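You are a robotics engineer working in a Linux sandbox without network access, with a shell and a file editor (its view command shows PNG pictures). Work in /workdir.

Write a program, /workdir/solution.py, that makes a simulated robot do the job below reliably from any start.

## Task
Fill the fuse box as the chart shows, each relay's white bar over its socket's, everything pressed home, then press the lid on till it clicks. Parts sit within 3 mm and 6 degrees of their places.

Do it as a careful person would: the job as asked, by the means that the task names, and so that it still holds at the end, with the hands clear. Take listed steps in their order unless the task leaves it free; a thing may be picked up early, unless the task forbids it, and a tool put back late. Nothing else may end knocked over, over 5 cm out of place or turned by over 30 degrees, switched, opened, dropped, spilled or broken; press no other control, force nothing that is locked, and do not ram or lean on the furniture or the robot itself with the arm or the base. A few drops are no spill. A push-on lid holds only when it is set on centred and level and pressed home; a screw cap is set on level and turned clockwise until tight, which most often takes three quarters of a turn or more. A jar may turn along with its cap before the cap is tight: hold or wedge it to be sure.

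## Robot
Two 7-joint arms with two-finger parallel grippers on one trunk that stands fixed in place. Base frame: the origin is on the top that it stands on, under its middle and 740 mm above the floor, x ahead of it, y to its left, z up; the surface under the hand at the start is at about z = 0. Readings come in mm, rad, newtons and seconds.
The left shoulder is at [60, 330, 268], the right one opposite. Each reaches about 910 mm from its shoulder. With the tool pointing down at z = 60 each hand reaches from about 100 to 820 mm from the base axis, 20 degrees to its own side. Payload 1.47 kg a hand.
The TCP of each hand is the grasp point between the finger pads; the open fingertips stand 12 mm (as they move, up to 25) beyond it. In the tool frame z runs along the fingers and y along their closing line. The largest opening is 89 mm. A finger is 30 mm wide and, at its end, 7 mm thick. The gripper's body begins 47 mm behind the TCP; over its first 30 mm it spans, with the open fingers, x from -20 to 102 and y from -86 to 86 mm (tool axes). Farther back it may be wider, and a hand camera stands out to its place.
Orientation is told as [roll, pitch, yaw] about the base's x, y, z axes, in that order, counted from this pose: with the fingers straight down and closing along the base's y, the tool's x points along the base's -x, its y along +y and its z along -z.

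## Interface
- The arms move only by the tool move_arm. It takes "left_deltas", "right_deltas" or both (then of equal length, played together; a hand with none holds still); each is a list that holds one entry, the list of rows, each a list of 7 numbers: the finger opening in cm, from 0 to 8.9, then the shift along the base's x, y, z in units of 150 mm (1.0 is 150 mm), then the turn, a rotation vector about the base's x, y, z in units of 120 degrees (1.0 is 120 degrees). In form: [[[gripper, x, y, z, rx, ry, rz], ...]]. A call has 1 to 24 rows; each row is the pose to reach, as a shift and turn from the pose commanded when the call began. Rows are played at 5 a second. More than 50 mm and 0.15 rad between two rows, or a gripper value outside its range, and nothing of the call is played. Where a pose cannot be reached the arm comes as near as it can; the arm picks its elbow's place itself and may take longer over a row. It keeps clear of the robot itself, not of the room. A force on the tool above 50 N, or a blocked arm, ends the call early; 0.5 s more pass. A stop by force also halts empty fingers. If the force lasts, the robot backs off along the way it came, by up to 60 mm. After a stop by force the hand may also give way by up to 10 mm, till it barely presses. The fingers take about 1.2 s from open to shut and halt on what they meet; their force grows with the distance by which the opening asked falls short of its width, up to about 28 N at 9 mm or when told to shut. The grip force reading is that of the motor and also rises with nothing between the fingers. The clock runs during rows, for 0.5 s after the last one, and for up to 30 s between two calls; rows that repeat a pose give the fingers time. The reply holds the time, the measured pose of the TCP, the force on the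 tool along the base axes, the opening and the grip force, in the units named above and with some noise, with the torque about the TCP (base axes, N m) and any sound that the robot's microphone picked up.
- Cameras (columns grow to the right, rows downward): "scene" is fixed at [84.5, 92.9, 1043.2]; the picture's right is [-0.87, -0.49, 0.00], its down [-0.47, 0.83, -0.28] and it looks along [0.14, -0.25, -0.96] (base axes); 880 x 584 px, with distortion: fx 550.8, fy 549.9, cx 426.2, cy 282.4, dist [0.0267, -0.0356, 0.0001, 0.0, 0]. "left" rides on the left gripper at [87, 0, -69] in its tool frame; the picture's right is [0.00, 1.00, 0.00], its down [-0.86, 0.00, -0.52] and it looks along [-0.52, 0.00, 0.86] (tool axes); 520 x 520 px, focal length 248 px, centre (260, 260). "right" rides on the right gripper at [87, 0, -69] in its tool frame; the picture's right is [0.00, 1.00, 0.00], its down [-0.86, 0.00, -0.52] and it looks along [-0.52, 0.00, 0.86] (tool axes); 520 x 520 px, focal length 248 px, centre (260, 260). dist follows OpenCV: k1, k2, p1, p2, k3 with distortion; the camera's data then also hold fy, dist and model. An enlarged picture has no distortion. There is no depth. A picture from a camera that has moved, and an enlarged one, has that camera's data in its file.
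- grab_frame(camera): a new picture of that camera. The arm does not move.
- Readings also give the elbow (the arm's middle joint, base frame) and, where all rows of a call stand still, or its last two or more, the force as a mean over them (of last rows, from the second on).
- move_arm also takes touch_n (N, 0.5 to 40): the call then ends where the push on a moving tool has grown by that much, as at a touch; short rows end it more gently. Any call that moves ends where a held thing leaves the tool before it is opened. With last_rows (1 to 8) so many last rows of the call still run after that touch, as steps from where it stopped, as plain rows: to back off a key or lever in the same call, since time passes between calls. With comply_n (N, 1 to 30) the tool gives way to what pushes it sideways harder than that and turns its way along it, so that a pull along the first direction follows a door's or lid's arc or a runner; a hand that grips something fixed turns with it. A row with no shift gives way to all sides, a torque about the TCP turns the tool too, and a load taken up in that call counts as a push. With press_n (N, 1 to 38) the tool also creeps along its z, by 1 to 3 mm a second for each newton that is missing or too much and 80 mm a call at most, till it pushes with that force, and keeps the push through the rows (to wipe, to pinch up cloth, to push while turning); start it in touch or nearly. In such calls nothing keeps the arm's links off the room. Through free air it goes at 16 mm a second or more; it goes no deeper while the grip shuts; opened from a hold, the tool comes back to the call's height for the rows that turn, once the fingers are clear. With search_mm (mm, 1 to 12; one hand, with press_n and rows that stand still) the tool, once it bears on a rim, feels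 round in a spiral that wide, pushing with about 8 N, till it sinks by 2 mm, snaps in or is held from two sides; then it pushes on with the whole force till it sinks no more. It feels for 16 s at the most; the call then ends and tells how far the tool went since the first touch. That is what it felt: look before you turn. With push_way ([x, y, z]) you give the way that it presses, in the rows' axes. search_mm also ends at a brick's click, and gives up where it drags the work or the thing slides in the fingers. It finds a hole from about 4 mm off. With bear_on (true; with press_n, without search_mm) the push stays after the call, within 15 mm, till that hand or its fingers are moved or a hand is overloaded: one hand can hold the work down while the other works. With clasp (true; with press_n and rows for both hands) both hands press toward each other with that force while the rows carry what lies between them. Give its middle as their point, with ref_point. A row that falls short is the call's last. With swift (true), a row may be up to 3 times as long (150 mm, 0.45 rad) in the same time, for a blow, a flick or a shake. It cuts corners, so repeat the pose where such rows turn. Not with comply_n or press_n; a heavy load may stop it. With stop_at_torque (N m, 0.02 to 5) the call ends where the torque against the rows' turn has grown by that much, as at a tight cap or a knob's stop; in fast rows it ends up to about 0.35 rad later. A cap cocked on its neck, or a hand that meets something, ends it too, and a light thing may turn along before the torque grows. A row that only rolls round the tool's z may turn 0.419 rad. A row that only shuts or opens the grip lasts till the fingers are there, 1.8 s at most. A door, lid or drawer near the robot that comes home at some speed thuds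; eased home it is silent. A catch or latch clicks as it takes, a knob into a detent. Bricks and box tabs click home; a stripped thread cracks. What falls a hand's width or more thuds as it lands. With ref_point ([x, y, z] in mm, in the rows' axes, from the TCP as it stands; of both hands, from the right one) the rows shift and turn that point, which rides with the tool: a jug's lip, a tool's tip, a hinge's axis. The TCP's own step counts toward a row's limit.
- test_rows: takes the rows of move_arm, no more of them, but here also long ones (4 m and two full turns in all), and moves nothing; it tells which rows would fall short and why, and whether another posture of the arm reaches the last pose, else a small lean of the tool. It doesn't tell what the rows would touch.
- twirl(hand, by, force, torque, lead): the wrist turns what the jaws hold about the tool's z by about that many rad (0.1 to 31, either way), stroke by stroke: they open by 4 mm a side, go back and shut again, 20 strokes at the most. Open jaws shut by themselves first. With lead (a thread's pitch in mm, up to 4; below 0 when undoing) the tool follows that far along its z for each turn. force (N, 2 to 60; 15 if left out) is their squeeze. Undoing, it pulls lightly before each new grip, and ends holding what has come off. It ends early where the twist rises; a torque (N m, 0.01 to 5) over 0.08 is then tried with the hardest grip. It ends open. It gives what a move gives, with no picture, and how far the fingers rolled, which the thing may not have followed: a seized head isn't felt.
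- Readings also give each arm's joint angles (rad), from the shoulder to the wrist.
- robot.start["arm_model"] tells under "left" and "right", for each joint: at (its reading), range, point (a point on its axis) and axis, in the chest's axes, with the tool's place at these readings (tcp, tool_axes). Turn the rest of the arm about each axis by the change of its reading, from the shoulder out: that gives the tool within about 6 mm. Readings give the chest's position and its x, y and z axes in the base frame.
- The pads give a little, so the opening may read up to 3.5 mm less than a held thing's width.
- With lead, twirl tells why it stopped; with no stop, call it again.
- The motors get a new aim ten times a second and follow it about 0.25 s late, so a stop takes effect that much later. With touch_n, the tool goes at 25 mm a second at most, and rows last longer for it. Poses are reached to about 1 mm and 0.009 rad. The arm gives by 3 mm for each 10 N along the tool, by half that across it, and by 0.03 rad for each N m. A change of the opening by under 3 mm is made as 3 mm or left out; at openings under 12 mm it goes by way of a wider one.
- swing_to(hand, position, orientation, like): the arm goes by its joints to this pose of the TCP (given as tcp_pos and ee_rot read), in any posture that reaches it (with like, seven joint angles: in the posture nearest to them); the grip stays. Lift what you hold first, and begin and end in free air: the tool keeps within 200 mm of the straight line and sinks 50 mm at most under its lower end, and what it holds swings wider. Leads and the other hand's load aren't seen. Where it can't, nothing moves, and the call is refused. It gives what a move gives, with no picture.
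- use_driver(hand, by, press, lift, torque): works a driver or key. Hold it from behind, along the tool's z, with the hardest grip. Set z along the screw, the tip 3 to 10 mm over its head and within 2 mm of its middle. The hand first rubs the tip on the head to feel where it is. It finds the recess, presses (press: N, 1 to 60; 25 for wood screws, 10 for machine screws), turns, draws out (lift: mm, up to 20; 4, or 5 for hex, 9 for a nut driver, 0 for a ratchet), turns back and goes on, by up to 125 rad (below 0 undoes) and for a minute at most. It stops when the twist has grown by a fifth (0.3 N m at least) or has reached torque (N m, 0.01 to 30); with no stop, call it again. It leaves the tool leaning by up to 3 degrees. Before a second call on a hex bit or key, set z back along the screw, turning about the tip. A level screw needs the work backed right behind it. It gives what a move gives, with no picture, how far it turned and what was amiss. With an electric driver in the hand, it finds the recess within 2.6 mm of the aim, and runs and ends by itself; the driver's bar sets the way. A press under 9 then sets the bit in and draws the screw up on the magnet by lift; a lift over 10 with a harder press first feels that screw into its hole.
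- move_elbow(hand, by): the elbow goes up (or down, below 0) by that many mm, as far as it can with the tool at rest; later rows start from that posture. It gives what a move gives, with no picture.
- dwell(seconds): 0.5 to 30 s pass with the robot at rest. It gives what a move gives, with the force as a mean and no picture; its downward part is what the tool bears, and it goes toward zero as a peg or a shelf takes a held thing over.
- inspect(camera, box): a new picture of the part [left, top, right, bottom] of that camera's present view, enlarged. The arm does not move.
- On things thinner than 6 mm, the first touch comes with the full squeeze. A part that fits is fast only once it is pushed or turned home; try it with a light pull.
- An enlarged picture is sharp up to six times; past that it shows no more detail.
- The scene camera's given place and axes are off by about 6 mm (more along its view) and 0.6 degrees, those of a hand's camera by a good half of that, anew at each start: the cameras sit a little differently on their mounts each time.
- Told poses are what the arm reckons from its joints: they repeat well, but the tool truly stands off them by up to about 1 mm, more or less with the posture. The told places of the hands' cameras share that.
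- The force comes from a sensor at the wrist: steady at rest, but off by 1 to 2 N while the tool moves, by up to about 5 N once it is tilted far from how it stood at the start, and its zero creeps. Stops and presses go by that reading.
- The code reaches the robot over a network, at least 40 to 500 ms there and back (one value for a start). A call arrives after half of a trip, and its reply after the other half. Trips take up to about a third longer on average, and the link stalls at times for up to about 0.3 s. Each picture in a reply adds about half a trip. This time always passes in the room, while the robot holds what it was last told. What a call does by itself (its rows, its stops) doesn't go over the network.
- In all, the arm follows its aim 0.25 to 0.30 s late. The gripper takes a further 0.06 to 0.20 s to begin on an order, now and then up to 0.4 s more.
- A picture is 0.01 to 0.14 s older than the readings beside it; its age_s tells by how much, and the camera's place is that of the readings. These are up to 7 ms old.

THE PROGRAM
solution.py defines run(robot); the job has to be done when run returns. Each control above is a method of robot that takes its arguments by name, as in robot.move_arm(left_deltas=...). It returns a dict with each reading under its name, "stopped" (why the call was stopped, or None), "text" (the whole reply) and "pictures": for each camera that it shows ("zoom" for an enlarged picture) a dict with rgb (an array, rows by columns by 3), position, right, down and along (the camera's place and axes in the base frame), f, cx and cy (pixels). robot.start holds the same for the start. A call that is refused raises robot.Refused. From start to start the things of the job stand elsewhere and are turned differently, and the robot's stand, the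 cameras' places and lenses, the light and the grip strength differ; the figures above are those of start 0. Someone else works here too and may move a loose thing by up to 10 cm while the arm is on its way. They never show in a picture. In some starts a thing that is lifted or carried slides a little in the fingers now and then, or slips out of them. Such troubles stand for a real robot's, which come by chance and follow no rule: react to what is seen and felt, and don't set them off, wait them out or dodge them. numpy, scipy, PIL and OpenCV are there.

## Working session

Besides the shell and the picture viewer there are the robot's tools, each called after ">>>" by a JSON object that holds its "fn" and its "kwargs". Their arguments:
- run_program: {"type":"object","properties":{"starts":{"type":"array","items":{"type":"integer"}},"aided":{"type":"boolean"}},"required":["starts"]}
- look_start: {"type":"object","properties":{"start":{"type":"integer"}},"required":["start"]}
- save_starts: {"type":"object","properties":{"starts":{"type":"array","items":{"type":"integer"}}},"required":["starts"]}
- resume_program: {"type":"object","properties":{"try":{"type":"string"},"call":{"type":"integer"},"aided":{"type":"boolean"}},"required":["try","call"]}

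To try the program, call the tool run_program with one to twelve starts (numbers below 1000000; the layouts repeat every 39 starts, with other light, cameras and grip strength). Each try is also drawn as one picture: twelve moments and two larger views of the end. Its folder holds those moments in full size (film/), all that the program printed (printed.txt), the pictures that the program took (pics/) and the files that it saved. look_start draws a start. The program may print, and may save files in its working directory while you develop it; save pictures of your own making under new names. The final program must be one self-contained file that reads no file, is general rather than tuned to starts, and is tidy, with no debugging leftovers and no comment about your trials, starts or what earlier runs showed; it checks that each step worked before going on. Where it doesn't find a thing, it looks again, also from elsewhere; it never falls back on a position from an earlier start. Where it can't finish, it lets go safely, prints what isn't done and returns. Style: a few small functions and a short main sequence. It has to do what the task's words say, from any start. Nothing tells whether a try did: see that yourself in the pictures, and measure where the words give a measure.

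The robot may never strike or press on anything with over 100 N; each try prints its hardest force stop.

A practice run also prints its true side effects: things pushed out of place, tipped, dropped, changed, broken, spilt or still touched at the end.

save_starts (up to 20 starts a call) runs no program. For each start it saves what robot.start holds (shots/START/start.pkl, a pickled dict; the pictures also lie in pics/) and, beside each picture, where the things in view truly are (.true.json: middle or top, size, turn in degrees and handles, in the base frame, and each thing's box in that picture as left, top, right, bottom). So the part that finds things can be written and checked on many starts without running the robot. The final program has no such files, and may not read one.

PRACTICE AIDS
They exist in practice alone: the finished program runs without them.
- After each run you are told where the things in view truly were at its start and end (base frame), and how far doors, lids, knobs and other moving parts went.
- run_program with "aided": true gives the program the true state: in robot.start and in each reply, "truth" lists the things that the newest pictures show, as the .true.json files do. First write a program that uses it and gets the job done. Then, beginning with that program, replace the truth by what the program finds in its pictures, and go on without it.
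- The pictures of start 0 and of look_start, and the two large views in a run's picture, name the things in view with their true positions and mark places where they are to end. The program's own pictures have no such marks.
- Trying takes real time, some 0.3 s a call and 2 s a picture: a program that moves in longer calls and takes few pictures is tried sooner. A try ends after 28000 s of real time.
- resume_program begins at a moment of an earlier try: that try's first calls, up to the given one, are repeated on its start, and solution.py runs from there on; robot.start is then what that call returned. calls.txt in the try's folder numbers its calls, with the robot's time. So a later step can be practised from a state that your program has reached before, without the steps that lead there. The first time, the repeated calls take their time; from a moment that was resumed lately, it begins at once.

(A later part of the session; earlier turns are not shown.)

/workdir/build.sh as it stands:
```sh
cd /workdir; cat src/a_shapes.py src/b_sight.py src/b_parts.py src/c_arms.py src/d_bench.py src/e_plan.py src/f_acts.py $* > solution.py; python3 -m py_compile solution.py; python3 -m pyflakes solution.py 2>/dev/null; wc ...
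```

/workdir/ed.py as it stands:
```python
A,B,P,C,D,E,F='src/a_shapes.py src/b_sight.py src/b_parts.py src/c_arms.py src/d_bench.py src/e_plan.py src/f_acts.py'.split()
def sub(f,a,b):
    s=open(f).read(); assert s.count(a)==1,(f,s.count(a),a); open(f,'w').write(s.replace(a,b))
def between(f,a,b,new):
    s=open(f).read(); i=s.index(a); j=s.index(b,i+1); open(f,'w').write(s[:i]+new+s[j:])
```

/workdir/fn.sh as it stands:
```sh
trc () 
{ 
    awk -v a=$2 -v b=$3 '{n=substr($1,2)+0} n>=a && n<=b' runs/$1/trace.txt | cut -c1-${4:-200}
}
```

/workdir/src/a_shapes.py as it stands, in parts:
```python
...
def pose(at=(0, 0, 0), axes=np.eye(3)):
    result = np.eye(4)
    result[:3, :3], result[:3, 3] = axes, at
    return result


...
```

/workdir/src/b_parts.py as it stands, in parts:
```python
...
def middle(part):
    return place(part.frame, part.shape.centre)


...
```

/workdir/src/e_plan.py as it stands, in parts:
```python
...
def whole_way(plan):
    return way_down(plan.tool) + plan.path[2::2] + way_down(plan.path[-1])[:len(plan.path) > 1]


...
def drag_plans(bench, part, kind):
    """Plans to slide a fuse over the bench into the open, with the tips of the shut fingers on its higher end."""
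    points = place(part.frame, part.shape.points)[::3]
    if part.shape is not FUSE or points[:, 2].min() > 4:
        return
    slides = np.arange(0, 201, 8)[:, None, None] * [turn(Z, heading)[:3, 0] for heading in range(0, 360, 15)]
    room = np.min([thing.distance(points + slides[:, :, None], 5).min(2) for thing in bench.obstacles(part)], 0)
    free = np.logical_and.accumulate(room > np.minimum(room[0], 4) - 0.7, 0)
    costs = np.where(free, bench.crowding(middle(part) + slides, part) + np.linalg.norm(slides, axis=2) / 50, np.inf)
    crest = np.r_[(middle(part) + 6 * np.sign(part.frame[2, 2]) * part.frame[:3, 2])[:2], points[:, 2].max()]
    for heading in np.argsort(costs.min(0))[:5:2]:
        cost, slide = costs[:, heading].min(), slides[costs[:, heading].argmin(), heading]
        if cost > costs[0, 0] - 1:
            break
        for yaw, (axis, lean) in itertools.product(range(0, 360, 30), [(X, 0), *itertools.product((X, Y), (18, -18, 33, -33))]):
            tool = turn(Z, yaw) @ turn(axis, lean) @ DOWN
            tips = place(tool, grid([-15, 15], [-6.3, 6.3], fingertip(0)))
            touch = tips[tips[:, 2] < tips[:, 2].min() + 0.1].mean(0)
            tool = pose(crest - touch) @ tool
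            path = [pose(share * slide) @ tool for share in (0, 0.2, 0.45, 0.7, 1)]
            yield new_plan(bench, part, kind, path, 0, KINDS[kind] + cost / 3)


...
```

>>> {"fn": "run_program", "kwargs": {"starts": [69,40,46,49,51,52,53,54,55,56], "aided": true}}

```text
start 69: the program ran to its end; ended at 1094 s after 446 calls; force stops 0; side effects: none; picture: runs/030_start69/film.png
truly, at the start (base frame, mm): yellow blade fuse middle [448.0, -233.0, 4.0], turned -158.0 degrees; red blade fuse middle [325.0, 137.0, 25.0], turned 90.0 degrees; green blade fuse middle [295.0, -66.0, 5.0], turned 177.0 degrees; blue blade fuse middle [388.0, 120.0, 4.0], turned -142.0 degrees; orange blade fuse middle [295.0, 238.0, 4.0], turned 114.0 degrees; green blade fuse middle [397.0, -36.0, 4.0], turned -18.0 degrees; white blade fuse middle [136.0, -185.0, 4.0], turned 169.0 degrees; lamp relay middle [406.0, -171.0, 19.0], turned 90.0 degrees; flasher relay middle [90.0, 213.0, 19.0], turned 142.0 degrees; lamp relay middle [148.0, -81.0, 19.0], turned -136.0 degrees; horn relay middle [446.0, -106.0, 19.0], turned -18.0 degrees; fuse box lid middle [232.0, -520.0, 39.0], turned 149.0 degrees; fuse chart middle [640.0, -176.0, 133.0], turned -80.0 degrees; black wire spool middle [715.0, 140.0, 35.0], turned 90.0 degrees; yellow wire spool middle [735.0, 250.0, 35.0], turned 90.0 degrees
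truly, at the end (base frame, mm): yellow blade fuse middle [245.0, -109.0, 50.0], turned 90.0 degrees; red blade fuse middle [245.0, -136.0, 50.0], turned 90.0 degrees; green blade fuse middle [245.0, -244.0, 50.0], turned 90.0 degrees; blue blade fuse middle [245.0, -190.0, 50.0], turned -90.0 degrees; orange blade fuse middle [245.0, -217.0, 50.0], turned 90.0 degrees; green blade fuse middle [245.0, -163.0, 50.0], turned 90.0 degrees; white blade fuse middle [245.0, -271.0, 50.0], turned -90.0 degrees; lamp relay middle [307.0, -215.0, 54.0], turned -90.0 degrees; flasher relay middle [306.0, -165.0, 54.0], turned -89.0 degrees; lamp relay middle [307.0, -115.0, 53.0], turned -90.0 degrees; horn relay middle [307.0, -264.0, 54.0], turned -90.0 degrees; fuse box lid middle [272.0, -190.0, 61.0], turned -90.0 degrees; torch middle [700.0, -710.0, 22.0], turned -40.0 degrees
Setback: the green fuse is no longer where it was seen
Setback: the green fuse is no longer where it was seen
Setback: the green fuse is no longer where it was seen
The box is filled and closed.
real 2030 cpu 310

start 40: the program ran to its end; ended at 894 s after 411 calls; force stops 0; side effects: none; picture: runs/030_start40/film.png
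truly, at the start (base frame, mm): yellow blade fuse middle [411.0, -344.0, 4.0], turned 154.0 degrees; red blade fuse middle [172.0, 152.0, 4.0], turned -130.0 degrees; green blade fuse middle [149.0, -184.0, 4.0], turned 21.0 degrees; blue blade fuse middle [141.0, -36.0, 4.0], turned -85.0 degrees; orange blade fuse middle [433.0, 86.0, 4.0], turned -19.0 degrees; green blade fuse middle [85.0, -39.0, 4.0], turned -151.0 degrees; white blade fuse middle [381.0, 93.0, 4.0], turned -149.0 degrees; lamp relay middle [422.0, -44.0, 19.0], turned -54.0 degrees; flasher relay middle [398.0, -127.0, 14.0], turned -27.0 degrees; lamp relay middle [73.0, -140.0, 19.0], turned -118.0 degrees; horn relay middle [82.0, 70.0, 19.0], turned 67.0 degrees; fuse box lid middle [235.0, -547.0, 39.0], turned -60.0 degrees; fuse chart middle [621.0, -298.0, 133.0], turned -108.0 degrees; black wire spool middle [715.0, 90.0, 35.0], turned 90.0 degrees; yellow wire spool middle [735.0, 200.0, 35.0], turned 90.0 degrees
truly, at the end (base frame, mm): yellow blade fuse middle [245.0, -159.0, 50.0], turned 90.0 degrees; red blade fuse middle [245.0, -186.0, 50.0], turned 90.0 degrees; green blade fuse middle [245.0, -213.0, 50.0], turned -90.0 degrees; blue blade fuse middle [245.0, -240.0, 50.0], turned -90.0 degrees; orange blade fuse middle [245.0, -267.0, 50.0], turned 90.0 degrees; green blade fuse middle [245.0, -294.0, 50.0], turned 90.0 degrees; white blade fuse middle [245.0, -321.0, 50.0], turned 90.0 degrees; lamp relay middle [307.0, -165.0, 53.0], turned -90.0 degrees; flasher relay middle [307.0, -215.0, 53.0], turned -91.0 degrees; lamp relay middle [307.0, -265.0, 53.0], turned -90.0 degrees; horn relay middle [306.0, -315.0, 54.0], turned -90.0 degrees; fuse box lid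 middle [272.0, -240.0, 61.0], turned -90.0 degrees; notebook middle [660.0, 680.0, 7.0], turned -102.0 degrees; torch middle [700.0, -760.0, 22.0], turned -40.0 degrees; insulating tape middle [710.0, -600.0, 10.0], turned -90.0 degrees; brush set carton middle [140.0, 770.0, 10.0], turned 7.0 degrees
The box is filled and closed.
real 1718 cpu 151

start 46: the program ran to its end; ended at 1046 s after 446 calls; force stops 0; side effects: none; picture: runs/030_start46/film.png
truly, at the start (base frame, mm): yellow blade fuse middle [386.0, 219.0, 4.0], turned -162.0 degrees; red blade fuse middle [397.0, -85.0, 4.0], turned 144.0 degrees; green blade fuse middle [224.0, 279.0, 4.0], turned 139.0 degrees; blue blade fuse middle [402.0, -127.0, 4.0], turned 136.0 degrees; orange blade fuse middle [285.0, 235.0, 4.0], turned 158.0 degrees; green blade fuse middle [443.0, 146.0, 4.0], turned 64.0 degrees; white blade fuse middle [336.0, -61.0, 4.0], turned -80.0 degrees; flasher relay middle [104.0, 115.0, 19.0], turned 124.0 degrees; lamp relay middle [443.0, 35.0, 19.0], turned -175.0 degrees; horn relay middle [255.0, -52.0, 19.0], turned 120.0 degrees; fuse box lid middle [204.0, -468.0, 39.0], turned 96.0 degrees; fuse chart middle [556.0, -246.0, 133.0], turned -86.0 degrees; black wire spool middle [715.0, 140.0, 35.0], turned 90.0 degrees; insulating tape middle [710.0, -550.0, 10.0], turned -90.0 degrees
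truly, at the end (base frame, mm): yellow blade fuse middle [245.0, -109.0, 50.0], turned -90.0 degrees; red blade fuse middle [245.0, -136.0, 50.0], turned 90.0 degrees; green blade fuse middle [245.0, -244.0, 50.0], turned 90.0 degrees; blue blade fuse middle [245.0, -190.0, 50.0], turned -90.0 degrees; orange blade fuse middle [245.0, -217.0, 50.0], turned 90.0 degrees; green blade fuse middle [245.0, -163.0, 50.0], turned -90.0 degrees; white blade fuse middle [245.0, -271.0, 50.0], turned 90.0 degrees; lamp relay middle [307.0, -115.0, 54.0], turned -89.0 degrees; flasher relay middle [307.0, -165.0, 53.0], turned -90.0 degrees; lamp relay middle [306.0, -215.0, 54.0], turned -91.0 degrees; horn relay middle [307.0, -265.0, 53.0], turned -90.0 degrees; fuse box lid middle [272.0, -190.0, 61.0], turned 90.0 degrees; notebook middle [660.0, 730.0, 7.0], turned -102.0 degrees; torch middle [700.0, -710.0, 22.0], turned -40.0 degrees
The box is filled and closed.
real 2015 cpu 277

start 49: the program ran to its end; ended at 954 s after 421 calls; force stops 0; side effects: none; picture: runs/030_start49/film.png
truly, at the start (base frame, mm): yellow blade fuse middle [432.0, -169.0, 4.0], turned 76.0 degrees; red blade fuse middle [58.0, -63.0, 4.0], turned -65.0 degrees; green blade fuse middle [435.0, -88.0, 4.0], turned -143.0 degrees; blue blade fuse middle [144.0, -155.0, 4.0], turned 40.0 degrees; orange blade fuse middle [429.0, 154.0, 4.0], turned -69.0 degrees; green blade fuse middle [379.0, 60.0, 4.0], turned -113.0 degrees; white blade fuse middle [133.0, -19.0, 4.0], turned -168.0 degrees; lamp relay middle [237.0, 191.0, 19.0], turned 131.0 degrees; flasher relay middle [442.0, 12.0, 19.0], turned 63.0 degrees; lamp relay middle [83.0, 121.0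, 19.0], turned 94.0 degrees; horn relay middle [125.0, -212.0, 19.0], turned 36.0 degrees; fuse box lid middle [256.0, -516.0, 39.0], turned 14.0 degrees; fuse chart middle [609.0, -262.0, 133.0], turned -95.0 degrees; black wire spool middle [715.0, 90.0, 35.0], turned 90.0 degrees; insulating tape middle [710.0, -600.0, 10.0], turned -90.0 degrees
truly, at the end (base frame, mm): yellow blade fuse middle [245.0, -159.0, 50.0], turned -90.0 degrees; red blade fuse middle [245.0, -186.0, 50.0], turned -90.0 degrees; green blade fuse middle [245.0, -294.0, 50.0], turned 90.0 degrees; blue blade fuse middle [245.0, -240.0, 50.0], turned -90.0 degrees; orange blade fuse middle [245.0, -267.0, 50.0], turned -90.0 degrees; green blade fuse middle [245.0, -213.0, 50.0], turned -90.0 degrees; white blade fuse middle [245.0, -321.0, 50.0], turned 90.0 degrees; lamp relay middle [307.0, -165.0, 53.0], turned -90.0 degrees; flasher relay middle [307.0, -215.0, 53.0], turned -90.0 degrees; lamp relay middle [307.0, -264.0, 54.0], turned -90.0 degrees; horn relay middle [307.0, -314.0, 54.0], turned -90.0 degrees; fuse box lid middle [272.0, -240.0, 61.0], turned 90.0 degrees; notebook middle [660.0, 680.0, 7.0], turned -102.0 degrees; torch middle [700.0, -760.0, 22.0], turned -40.0 degrees; insulating tape middle [710.0, -600.0, 10.0], turned -90.0 degrees; brush set carton middle [140.0, 770.0, 10.0], turned 7.0 degrees
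truly, parts that move: brown mailer right lid wing turns from 90 (shut) to 0 (open) degrees: 0 at the start, 0 to 0 on the way, 0 at the end
Setback: the yellow relay is no longer where it was seen
The box is filled and closed.
real 1752 cpu 156

start 51: the program ran to its end; ended at 847 s after 451 calls; force stops 0; side effects: none; picture: runs/030_start51/film.png
truly, at the start (base frame, mm): yellow blade fuse middle [100.0, -118.0, 4.0], turned -2.0 degrees; red blade fuse middle [446.0, 61.0, 4.0], turned -22.0 degrees; green blade fuse middle [164.0, -220.0, 4.0], turned -173.0 degrees; blue blade fuse middle [351.0, 49.0, 4.0], turned 86.0 degrees; orange blade fuse middle [376.0, -227.0, 4.0], turned 47.0 degrees; green blade fuse middle [419.0, -63.0, 4.0], turned 107.0 degrees; white blade fuse middle [182.0, -116.0, 4.0], turned 102.0 degrees; lamp relay middle [401.0, -119.0, 19.0], turned -36.0 degrees; flasher relay middle [185.0, 58.0, 19.0], turned 132.0 degrees; lamp relay middle [118.0, 127.0, 19.0], turned -3.0 degrees; horn relay middle [275.0, -116.0, 23.0], turned -97.0 degrees; fuse box lid middle [210.0, -567.0, 39.0], turned -118.0 degrees; fuse chart middle [588.0, -241.0, 133.0], turned -86.0 degrees; black wire spool middle [715.0, 90.0, 35.0], turned 90.0 degrees; yellow wire spool middle [735.0, 200.0, 35.0], turned 90.0 degrees; red wire spool middle [720.0, 310.0, 35.0], turned 90.0 degrees
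truly, at the end (base frame, mm): yellow blade fuse middle [245.0, -159.0, 50.0], turned 90.0 degrees; red blade fuse middle [245.0, -186.0, 50.0], turned -90.0 degrees; green blade fuse middle [245.0, -213.0, 50.0], turned 90.0 degrees; blue blade fuse middle [245.0, -240.0, 50.0], turned 90.0 degrees; orange blade fuse middle [245.0, -267.0, 50.0], turned 90.0 degrees; green blade fuse middle [245.0, -294.0, 50.0], turned 90.0 degrees; white blade fuse middle [245.0, -321.0, 50.0], turned 90.0 degrees; lamp relay middle [307.0, -165.0, 53.0], turned -90.0 degrees; flasher relay middle [307.0, -215.0, 53.0], turned -90.0 degrees; lamp relay middle [307.0, -265.0, 53.0], turned -90.0 degrees; horn relay middle [307.0, -315.0, 53.0], turned -90.0 degrees; fuse box lid middle [272.0, -240.0, 61.0], turned -90.0 degrees; notebook middle [660.0, 680.0, 7.0], turned -102.0 degrees; torch middle [700.0, -760.0, 22.0], turned -40.0 degrees; insulating tape middle [710.0, -600.0, 10.0], turned -90.0 degrees
truly, parts that move: brown mailer right lid wing turns from 90 (shut) to 0 (open) degrees: 0 at the start, 0 to 0 on the way, 0 at the end
Setback: the fingers got no proper hold of the red fuse
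The box is filled and closed.
real 1678 cpu 159

start 52: the program ran to its end; ended at 846 s after 420 calls; force stops 0; side effects: none; picture: runs/030_start52/film.png
truly, at the start (base frame, mm): yellow blade fuse middle [181.0, -191.0, 4.0], turned 10.0 degrees; red blade fuse middle [149.0, -214.0, 4.0], turned -87.0 degrees; green blade fuse middle [151.0, 32.0, 4.0], turned 147.0 degrees; blue blade fuse middle [257.0, 214.0, 4.0], turned -109.0 degrees; orange blade fuse middle [373.0, 64.0, 4.0], turned -23.0 degrees; green blade fuse middle [313.0, 151.0, 4.0], turned -85.0 degrees; white blade fuse middle [394.0, -201.0, 4.0], turned 76.0 degrees; lamp relay middle [105.0, 118.0, 19.0], turned -54.0 degrees; flasher relay middle [383.0, -61.0, 19.0], turned -160.0 degrees; lamp relay middle [65.0, -81.0, 19.0], turned 25.0 degrees; horn relay middle [456.0, -8.0, 19.0], turned 28.0 degrees; fuse box lid middle [323.0, -587.0, 39.0], turned 127.0 degrees; fuse chart middle [618.0, -303.0, 133.0], turned -71.0 degrees; black wire spool middle [715.0, 90.0, 35.0], turned 90.0 degrees
truly, at the end (base frame, mm): yellow blade fuse middle [245.0, -159.0, 50.0], turned 90.0 degrees; red blade fuse middle [245.0, -186.0, 50.0], turned -90.0 degrees; green blade fuse middle [245.0, -213.0, 50.0], turned 90.0 degrees; blue blade fuse middle [245.0, -240.0, 50.0], turned 90.0 degrees; orange blade fuse middle [245.0, -267.0, 50.0], turned 90.0 degrees; green blade fuse middle [245.0, -294.0, 50.0], turned -90.0 degrees; white blade fuse middle [245.0, -321.0, 50.0], turned 90.0 degrees; lamp relay middle [306.0, -165.0, 54.0], turned -90.0 degrees; flasher relay middle [307.0, -214.0, 54.0], turned -90.0 degrees; lamp relay middle [307.0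, -264.0, 54.0], turned -90.0 degrees; horn relay middle [307.0, -315.0, 53.0], turned -90.0 degrees; fuse box lid middle [272.0, -240.0, 61.0], turned 90.0 degrees; notebook middle [660.0, 680.0, 7.0], turned -102.0 degrees; torch middle [700.0, -760.0, 22.0], turned -40.0 degrees; insulating tape middle [710.0, -600.0, 10.0], turned -90.0 degrees
Setback: the fingers got no proper hold of the yellow relay
The box is filled and closed.
real 1705 cpu 165

start 53: the program ran to its end; ended at 734 s after 398 calls; force stops 0; side effects: none; picture: runs/030_start53/film.png
truly, at the start (base frame, mm): yellow blade fuse middle [357.0, -339.0, 4.0], turned 70.0 degrees; red blade fuse middle [452.0, 80.0, 4.0], turned 52.0 degrees; green blade fuse middle [111.0, 99.0, 4.0], turned 45.0 degrees; blue blade fuse middle [30.0, -155.0, 4.0], turned 76.0 degrees; orange blade fuse middle [183.0, 166.0, 4.0], turned 165.0 degrees; green blade fuse middle [365.0, -222.0, 4.0], turned 160.0 degrees; white blade fuse middle [146.0, -122.0, 4.0], turned 28.0 degrees; lamp relay middle [409.0, -37.0, 19.0], turned -87.0 degrees; flasher relay middle [394.0, -123.0, 19.0], turned 11.0 degrees; lamp relay middle [329.0, 184.0, 19.0], turned 147.0 degrees; horn relay middle [143.0, 33.0, 19.0], turned -1.0 degrees; fuse box lid middle [278.0, -539.0, 39.0], turned 37.0 degrees; fuse chart middle [640.0, -241.0, 133.0], turned -93.0 degrees; black wire spool middle [715.0, 90.0, 35.0], turned 90.0 degrees; yellow wire spool middle [735.0, 200.0, 35.0], turned 90.0 degrees
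truly, at the end (base frame, mm): yellow blade fuse middle [245.0, -159.0, 50.0], turned -90.0 degrees; red blade fuse middle [245.0, -186.0, 50.0], turned -90.0 degrees; green blade fuse middle [245.0, -213.0, 50.0], turned 90.0 degrees; blue blade fuse middle [245.0, -240.0, 50.0], turned 90.0 degrees; orange blade fuse middle [245.0, -267.0, 50.0], turned 90.0 degrees; green blade fuse middle [245.0, -294.0, 50.0], turned -90.0 degrees; white blade fuse middle [245.0, -321.0, 50.0], turned 90.0 degrees; lamp relay middle [307.0, -165.0, 53.0], turned -90.0 degrees; flasher relay middle [307.0, -215.0, 53.0], turned -90.0 degrees; lamp relay middle [307.0, -265.0, 53.0], turned -90.0 degrees; horn relay middle [307.0, -315.0, 53.0], turned -90.0 degrees; fuse box lid middle [272.0, -240.0, 61.0], turned 90.0 degrees; torch middle [700.0, -760.0, 22.0], turned -40.0 degrees; insulating tape middle [710.0, -600.0, 10.0], turned -90.0 degrees; brush set carton middle [140.0, 770.0, 10.0], turned 7.0 degrees
The box is filled and closed.
real 1432 cpu 120

start 54: the program ran to its end; ended at 747 s after 372 calls; force stops 0; side effects: none; picture: runs/030_start54/film.png
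truly, at the start (base frame, mm): yellow blade fuse middle [136.0, 87.0, 4.0], turned 79.0 degrees; red blade fuse middle [269.0, 280.0, 4.0], turned -2.0 degrees; green blade fuse middle [114.0, -156.0, 4.0], turned -167.0 degrees; blue blade fuse middle [229.0, -306.0, 4.0], turned 41.0 degrees; orange blade fuse middle [166.0, 168.0, 4.0], turned -85.0 degrees; green blade fuse middle [116.0, 249.0, 4.0], turned 23.0 degrees; white blade fuse middle [165.0, -80.0, 4.0], turned -178.0 degrees; lamp relay middle [45.0, 110.0, 19.0], turned 85.0 degrees; flasher relay middle [126.0, -25.0, 19.0], turned -67.0 degrees; lamp relay middle [296.0, -9.0, 19.0], turned -127.0 degrees; horn relay middle [389.0, 118.0, 19.0], turned 56.0 degrees; fuse box lid middle [214.0, -484.0, 39.0], turned 107.0 degrees; fuse chart middle [600.0, -95.0, 133.0], turned -85.0 degrees
truly, at the end (base frame, mm): yellow blade fuse middle [245.0, -59.0, 50.0], turned -90.0 degrees; red blade fuse middle [245.0, -86.0, 50.0], turned 90.0 degrees; green blade fuse middle [245.0, -113.0, 50.0], turned -90.0 degrees; blue blade fuse middle [245.0, -140.0, 50.0], turned 90.0 degrees; orange blade fuse middle [245.0, -167.0, 50.0], turned 90.0 degrees; green blade fuse middle [245.0, -194.0, 50.0], turned 90.0 degrees; white blade fuse middle [245.0, -221.0, 50.0], turned 90.0 degrees; lamp relay middle [307.0, -65.0, 53.0], turned -90.0 degrees; flasher relay middle [307.0, -115.0, 53.0], turned -90.0 degrees; lamp relay middle [307.0, -165.0, 53.0], turned -90.0 degrees; horn relay middle [307.0, -215.0, 53.0], turned -90.0 degrees; fuse box lid middle [272.0, -140.0, 61.0], turned 90.0 degrees; torch middle [700.0, -660.0, 22.0], turned -40.0 degrees
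The box is filled and closed.
real 1576 cpu 167

start 55: the program ran to its end; ended at 865 s after 414 calls; force stops 0; side effects: none; picture: runs/030_start55/film.png
truly, at the start (base frame, mm): yellow blade fuse middle [267.0, 187.0, 4.0], turned 17.0 degrees; green blade fuse middle [222.0, -107.0, 4.0], turned 55.0 degrees; blue blade fuse middle [387.0, -107.0, 4.0], turned -140.0 degrees; orange blade fuse middle [154.0, -267.0, 4.0], turned 40.0 degrees; green blade fuse middle [164.0, -96.0, 4.0], turned 159.0 degrees; white blade fuse middle [178.0, 158.0, 4.0], turned 27.0 degrees; lamp relay middle [150.0, 82.0, 19.0], turned -116.0 degrees; flasher relay middle [135.0, -153.0, 19.0], turned -160.0 degrees; lamp relay middle [211.0, 251.0, 19.0], turned -119.0 degrees; horn relay middle [402.0, 75.0, 19.0], turned 58.0 degrees; fuse box lid middle [243.0, -503.0, 39.0], turned 46.0 degrees; fuse chart middle [642.0, -211.0, 133.0], turned -101.0 degrees; red wire spool middle [720.0, 310.0, 35.0], turned 90.0 degrees; yellow wire spool middle [735.0, 200.0, 35.0], turned 90.0 degrees; black wire spool middle [715.0, 90.0, 35.0], turned 90.0 degrees
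truly, at the end (base frame, mm): yellow blade fuse middle [245.0, -159.0, 50.0], turned 90.0 degrees; red blade fuse middle [245.0, -186.0, 50.0], turned -90.0 degrees; green blade fuse middle [245.0, -213.0, 50.0], turned -90.0 degrees; blue blade fuse middle [245.0, -240.0, 50.0], turned 90.0 degrees; orange blade fuse middle [245.0, -267.0, 50.0], turned 90.0 degrees; green blade fuse middle [245.0, -294.0, 50.0], turned -90.0 degrees; white blade fuse middle [245.0, -321.0, 50.0], turned 90.0 degrees; lamp relay middle [307.0, -165.0, 53.0], turned -89.0 degrees; flasher relay middle [307.0, -215.0, 53.0], turned -90.0 degrees; lamp relay middle [307.0, -265.0, 53.0], turned -90.0 degrees; horn relay middle [307.0, -314.0, 54.0], turned -91.0 degrees; fuse box lid middle [272.0, -240.0, 61.0], turned 90.0 degrees; notebook middle [660.0, 680.0, 7.0], turned -102.0 degrees; torch middle [700.0, -760.0, 22.0], turned -40.0 degrees; insulating tape middle [710.0, -600.0, 10.0], turned -90.0 degrees
truly, parts that move: brown mailer right lid wing turns from 90 (shut) to 0 (open) degrees: 0 at the start, 0 to 0 on the way, 0 at the end
The box is filled and closed.
real 1823 cpu 211

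start 56: the program ran to its end; ended at 952 s after 452 calls; force stops 0; side effects: none; picture: runs/030_start56/film.png
truly, at the start (base frame, mm): yellow blade fuse middle [407.0, 143.0, 4.0], turned 96.0 degrees; red blade fuse middle [363.0, 246.0, 4.0], turned -1.0 degrees; green blade fuse middle [158.0, 375.0, 4.0], turned -173.0 degrees; blue blade fuse middle [392.0, -63.0, 4.0], turned 153.0 degrees; orange blade fuse middle [133.0, 36.0, 4.0], turned 19.0 degrees; green blade fuse middle [188.0, 176.0, 4.0], turned 106.0 degrees; white blade fuse middle [81.0, 103.0, 4.0], turned 96.0 degrees; lamp relay middle [142.0, 91.0, 19.0], turned 75.0 degrees; flasher relay middle [398.0, 72.0, 19.0], turned -93.0 degrees; lamp relay middle [154.0, 252.0, 19.0], turned 7.0 degrees; fuse box lid middle [172.0, -157.0, 39.0], turned 148.0 degrees; fuse chart middle [595.0, 83.0, 133.0], turned -79.0 degrees; insulating tape middle [710.0, -300.0, 10.0], turned -90.0 degrees
truly, at the end (base frame, mm): yellow blade fuse middle [245.0, 141.0, 50.0], turned -90.0 degrees; red blade fuse middle [245.0, 114.0, 50.0], turned 90.0 degrees; green blade fuse middle [245.0, 87.0, 50.0], turned -90.0 degrees; blue blade fuse middle [245.0, 60.0, 50.0], turned 90.0 degrees; orange blade fuse middle [245.0, 33.0, 50.0], turned 90.0 degrees; green blade fuse middle [245.0, 6.0, 50.0], turned 90.0 degrees; white blade fuse middle [245.0, -21.0, 50.0], turned -90.0 degrees; lamp relay middle [307.0, 35.0, 53.0], turned -90.0 degrees; flasher relay middle [307.0, 84.0, 54.0], turned -90.0 degrees; lamp relay middle [307.0, 134.0, 54.0], turned -90.0 degrees; horn relay middle [307.0, -15.0, 53.0], turned -90.0 degrees; fuse box lid middle [272.0, 60.0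, 61.0], turned -90.0 degrees; red wire spool middle [720.0, 610.0, 35.0], turned 90.0 degrees
Setback: the fingers got no proper hold of the yellow relay
Setback: the left arm can't get down to the green fuse
Setback: the left arm can't get down to the green fuse
The box is filled and closed.
real 1808 cpu 223
```

```bash
cd /workdir
. ./fn.sh; grep -n "green fuse drag" runs/030_start69/trace.txt | head -2 | cut -c1-100; awk '/green fuse drag/{f=1} f' runs/030_start69/trace.txt | grep -v "lid\|box corr" | head -48 | cut -c1-165; echo; grep -B6 -A3 "can't get down" runs/030_start56/trace.txt | cut -c1-170
```

```text
142:[295 634s] plan the green fuse drag left [285.8 -62.9  38.3] [90. -0.  0.] [90. 52.] open 0 w 0.
144:[298 641s] plan the green fuse drag left [283.8 -61.1  38.1] [90. -0.  0.] [90. 52.] open 0 w 0.
[295 634s] plan the green fuse drag left [285.8 -62.9  38.3] [90. -0.  0.] [90. 52.] open 0 w 0.0 cost 11.0 1.1s
[298 641s]   recognise the green fuse [289.4 -62.9   6.3] [174.7  77.7  11.9] merit 96 0.78 15.0s vs green blade fuse [0.1 1.4 0.1] tilt 77
[298 641s] plan the green fuse drag left [283.8 -61.1  38.1] [90. -0.  0.] [90. 52.] open 0 w 0.0 cost 10.1 0.4s
[301 658s]  move left {'touch_n': 6} [283.7 -61.4  43.2] F [-0.2  0.2  0. ] open 0.0  []
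[302 661s]  move left {'touch_n': 3} [283.6 -61.9  37.6] F [-0.3  0.  -0.2] open 0.0 the force on the tool changed by as much []
[303 663s]  move left {'press_n': 5, 'comply_n': 1.5} [283.8 -62.5  37.5] F [-1.  -0.4  3.6] open 0.0  []
[304 665s]  move left {'press_n': 5, 'touch_n': 15} [312.4 -46.7  30. ] F [-3.2 -5.9  1.5] open 0.0  []
[305 671s]  move left {'press_n': 5, 'touch_n': 15} [319.  -46.7  26.5] F [ 1.2 -2.7 -0.6] open 0.0 the force on the tool changed by as much []
[307 675s]   recognise the green fuse [307.9 -45.5  23.2] [89.6  0.  -0. ] merit -28 0.38 1.5s 
[307 675s] PRINT Setback: the green fuse is no longer where it was seen
[311 681s]   recognise the white fuse [198.6 144.8  30.7] [-133.7    0.    -0. ] merit -30 0.19 1.3s 
[312 681s]   recognise the green fuse [291.  -61.5   6.6] [169.8  75.2   5.7] merit 124 0.78 15.7s vs green blade fuse [-0.3  0.9  0. ] tilt 76
[312 681s] plan the red fuse drag left [329.7 141.2  58.7] [-150.   -0.    0.] [ 48. -83.] open 0 w 0.0 cost 10.9 0.8s
[315 706s]   recognise the red fuse [323.5 136.6  28.3] [89.7 -0.   0. ] merit 75 0.72 14.2s vs red blade fuse [-1.5 -0.4 -2.8] tilt 0
[315 706s] plan the red fuse plug left [323.5 136.6  50.8] [89.7 -0.   0. ]  open 42 w 29.1 cost 6.0 0.2s
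[319 727s]   recognise the red fuse [324.8 139.2  27.9] [91.3  1.4  2.4] merit 76 0.71 13.9s vs red blade fuse [-0.4  2.  -3.2] tilt 0
[319 727s] plan the red fuse plug left [325.8 139.7  50.4] [91.3  1.4  2.4]  open 42 w 29.1 cost 0.5 0.2s
[322 743s]  move left {'touch_n': 6} [326.  140.2  49.9] F [-0.2  0.  -0.1] open 41.6  []
[323 747s]  grip left 29.5 28.4 [-2.5 -0.6  0. ]
[324 747s]  move left {'touch_n': 10} [325.3 140.   49.9] F [-1.3  0.1  0.1] open 29.5 the force on the tool changed by as much []
[325 749s]  move left {'press_n': 26, 'comply_n': 1.5} [324.8 139.7  51.3] F [ -2.8   0.2 -27.6] open 29.5  []
[326 751s]  move left {'press_n': 26, 'comply_n': 1.5} [324.4 139.9  53.1] F [ -0.2  -0.2 -26.8] open 29.5  []
[327 754s]  move left {'press_n': 26, 'comply_n': 1.5} [323.9 139.7  54.6] F [ -1.5   1.1 -24.2] open 29.5  []
[328 756s]  move left {'press_n': 26, 'comply_n': 1.5} [323.7 139.5  56. ] F [ -2.2  -1.6 -24.6] open 29.5  []
[329 758s]  move left {'press_n': 26, 'comply_n': 1.5} [323.6 139.6  57.5] F [ -0.9   0.5 -24.2] open 29.5  []
[330 761s]  move left {'press_n': 26, 'comply_n': 1.5} [323.3 139.5  59. ] F [ -0.4  -0.2 -26.8] open 29.5  []
[331 763s]  move left {'press_n': 26, 'comply_n': 1.5} [322.9 139.2  60.7] F [ -4.2  -1.3 -23.5] open 29.5  []
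[332 766s]  move left {'press_n': 26, 'comply_n': 1.5} [325.4 137.7 113.9] F [-0.3  0.  -0.4] open 29.5  []
[336 773s]   in hand left [ 1.9  0.3 30.3] change [ 1.5  0.8 -2.2  0.8 -0.6  0.6] 0.81 vs red blade fuse [-1.   0.8 -0.2] tilt 1
[339 777s]  move left {'press_n': 12, 'comply_n': 1.5} [ 245.1 -133.    80.1] F [-2.   2.2 11.2] open 29.3  []
[340 779s]  move left {'press_n': 23, 'comply_n': 1.5} [ 245.1 -132.5   75. ] F [-0.5  0.6 20.8] open 29.3  ['heard: snap']
[343 786s] plan the green fuse drag left [285.4 -59.9  38.6] [-90.  -0.   0.] [90. 52.] open 0 w 0.0 cost 16.0 0.9s
[346 793s]   recognise the green fuse [290.9 -61.5   6.9] [176.   75.1  12.6] merit 133 0.84 15.2s vs green blade fuse [-0.4  0.7  0.4] tilt 76
[346 793s] plan the green fuse drag left [285.4 -59.8  39.2] [-90.  -0.   0.] [90. 52.] open 0 w 0.0 cost 15.6 0.4s
[349 810s]  move left {'touch_n': 6} [285.4 -59.5  44.3] F [-0.1  0.1  0. ] open 0.0  []
[350 813s]  move left {'touch_n': 3} [285.3 -60.1  38. ] F [-0.2  0.2  0.1] open 0.0 the force on the tool changed by as much []
[351 816s]  move left {'press_n': 5, 'comply_n': 1.5} [285.6 -60.4  37.7] F [-1.6  1.1  5.9] open 0.0  []
[352 818s]  move left {'press_n': 5, 'touch_n': 15} [313.9 -46.7  30.2] F [-4.5 -8.6  2.2] open 0.0  []
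[353 824s]  move left {'press_n': 5, 'touch_n': 15} [318.  -46.6  28.2] F [ 1.  -2.6 -0.2] open 0.0 the force on the tool changed by as much []
[355 827s]   recognise the green fuse [307.  -56.2   4.2] [83.4 87.  -0. ] merit -18 0.30 1.4s 
[355 827s] PRINT Setback: the green fuse is no longer where it was seen
[359 833s]   recognise the green fuse [292.3 -60.6   7.1] [167.2  73.5   2.8] merit 139 0.86 14.7s vs green blade fuse [-0.1  0.8  0.4] tilt 75
[359 833s] plan the green fuse drag left [286.8 -59.1  39.2] [60. -0.  0.] [128.   0.] open 0 w 0.0 cost 21.1 1.5s
[362 858s]   recognise the green fuse [292.6 -60.7   6.5] [165.9  74.8   1.1] merit 115 0.79 15.5s vs green blade fuse [ 0.3  0.8 -0.1] tilt 75
[362 858s] plan the green fuse drag left [287.  -59.1  38.4] [60. -0.  0.] [128.   0.] open 0 w 0.0 cost 20.3 0.7s
[365 876s]  move left {'touch_n': 6} [287.3 -58.9  43.5] F [-0.3  0.1  0.2] open 0.0  []
[366 879s]  move left {'touch_n': 3} [287.2 -59.5  37.9] F [-0.5 -0.1  0.3] open 0.0 the force on the tool changed by as much []
[367 881s]  move left {'press_n': 5, 'comply_n': 1.5} [286.9 -59.7  37.6] F [-2.2  0.9  6.1] open 0.0  []

[363 748s]   box corr [ 0.3 -1.4 -0.1] [-0.1  0.  -0. ]
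[365 751s]  move left {'press_n': 12, 'comply_n': 1.5} [245.7  30.4  87.8] F [-1.3  2.  11.3] open 29.2  []
[366 754s]  move left {'press_n': 23, 'comply_n': 1.5} [245.4  29.6  81.7] F [-0.2  2.5 23.6] open 29.2  ['heard: snap']
[369 761s] plan the green fuse drag left [147.5 375.   38. ] [180. -33.   0.] [ 31. 116.] open 0 w 0.0 cost 18.2 13.1s
[372 778s]   recognise the green fuse [152.6 374.1   4.2] [-172.8   87.     0. ] merit 114 0.81 1.2s vs green blade fuse [ 0.7 -0.1 -0.1] tilt 87
[372 778s] plan the green fuse drag left [147.5 373.4  38. ] [180. -33.   0.] [ 31. 116.] open 0 w 0.0 cost 17.3 0.6s
[374 782s] PRINT Setback: the left arm can't get down to the green fuse
[375 784s] plan the green fuse drag left [147.4 373.8  38. ] [-150.  -33.    0.] [ 31. 116.] open 0 w 0.0 cost 22.2 12.2s
[378 799s]   recognise the green fuse [152.6 374.4   4.2] [-173.6   87.     0. ] merit 128 0.82 1.2s vs green blade fuse [ 0.6  0.1 -0.1] tilt 87
[378 799s] plan the green fuse drag left [147.3 374.1  38. ] [-150.  -33.    0.] [ 31. 116.] open 0 w 0.0 cost 22.3 0.9s
[380 803s] PRINT Setback: the left arm can't get down to the green fuse
[381 806s] plan the green fuse shift left [163.  375.6  29. ] [-173.6  -30.     0. ]  open 42 w 29.1 cost 24.5 13.1s
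[384 821s]   recognise the green fuse [152.8 374.3   4.2] [-173.5   87.    -0. ] merit 110 0.81 1.3s vs green blade fuse [ 0.9  0.  -0.1] tilt 87
[384 821s] plan the green fuse shift left [163.2 375.5  29. ] [-173.5  -30.     0. ]  open 42 w 29.1 cost 24.6 11.9s
```

```bash
cd /workdir && python3 - <<'EOF'
from ed import *
sub(E, "    crest = np.r_[(middle(part) + 6 * np.sign(part.frame[2, 2]) * part.frame[:3, 2])[:2], points[:, 2].max()]\n", "")
sub(E, "tool = pose(crest - touch) @ tool", "tool = pose(np.r_[middle(part)[:2], points[:, 2].max()] - touch) @ tool")
sub(E, "with the tips of the shut fingers on its higher end.", "under the tips of the shut fingers.")
sub(E, "for share in (0, 0.2, 0.45, 0.7, 1)]", "for share in np.linspace(0, 1, 13) ** 1.5]")
sub(E, "plan.path[2::2]", "plan.path[7::5]")
EOF
sh build.sh src/x_dev.py; timeout 500 python3 t23.py 30 0 16 36 2>&1 | tail -20
```

```text
1732 solution.py
30 yellow relay shift r [ 90. 213.  25.] [142. -15.   0.] [0. 0.] 41 c21 0s
30 green fuse drag l [289. -66.   6.] [  0.  -0. -18.] [116.  31.] 0 c12 2s
0 black relay shift r [85. 47. 25.] [-91. -15.   0.] [0. 0.] 41 c21 1s
0 green fuse drag l [ 291. -107.    7.] [60. -0.  0.] [128.   0.] 0 c11 2s
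0 green fuse drag l [  68. -192.    4.] [-150.  -18.    0.] [51. 51.] 0 c13 6s
0 yellow fuse drag l [ 171. -285.    4.] [180.   0.  33.] [-37. 139.] 0 c15 14s
0 orange fuse drag l [ 175. -321.    4.] [180.   0.  33.] [-48. 178.] 0 c22 28s
16 green fuse drag l [ 225. -102.    4.] [30. -0.  0.] [-72.   0.] 0 c13 2s
16 orange fuse drag l [ 159. -263.    4.] [150.  -0.  18.] [-33. 124.] 0 c14 9s
36 black relay shift r [65. 57. 25.] [-79. -15.   0.] [0. 0.] 41 c20 0s
36 orange fuse drag r [325.   4.   4.] [ 0. -0.  0.] [88.  0.] 0 c11 2s
36 blue fuse drag l [149. -44.   4.] [-150.   -0.    0.] [-25. -93.] 0 c13 2s
36 red fuse drag r [142. 215.   4.] [-150.   -0.  -18.] [ -0. -72.] 0 c13 3s
```

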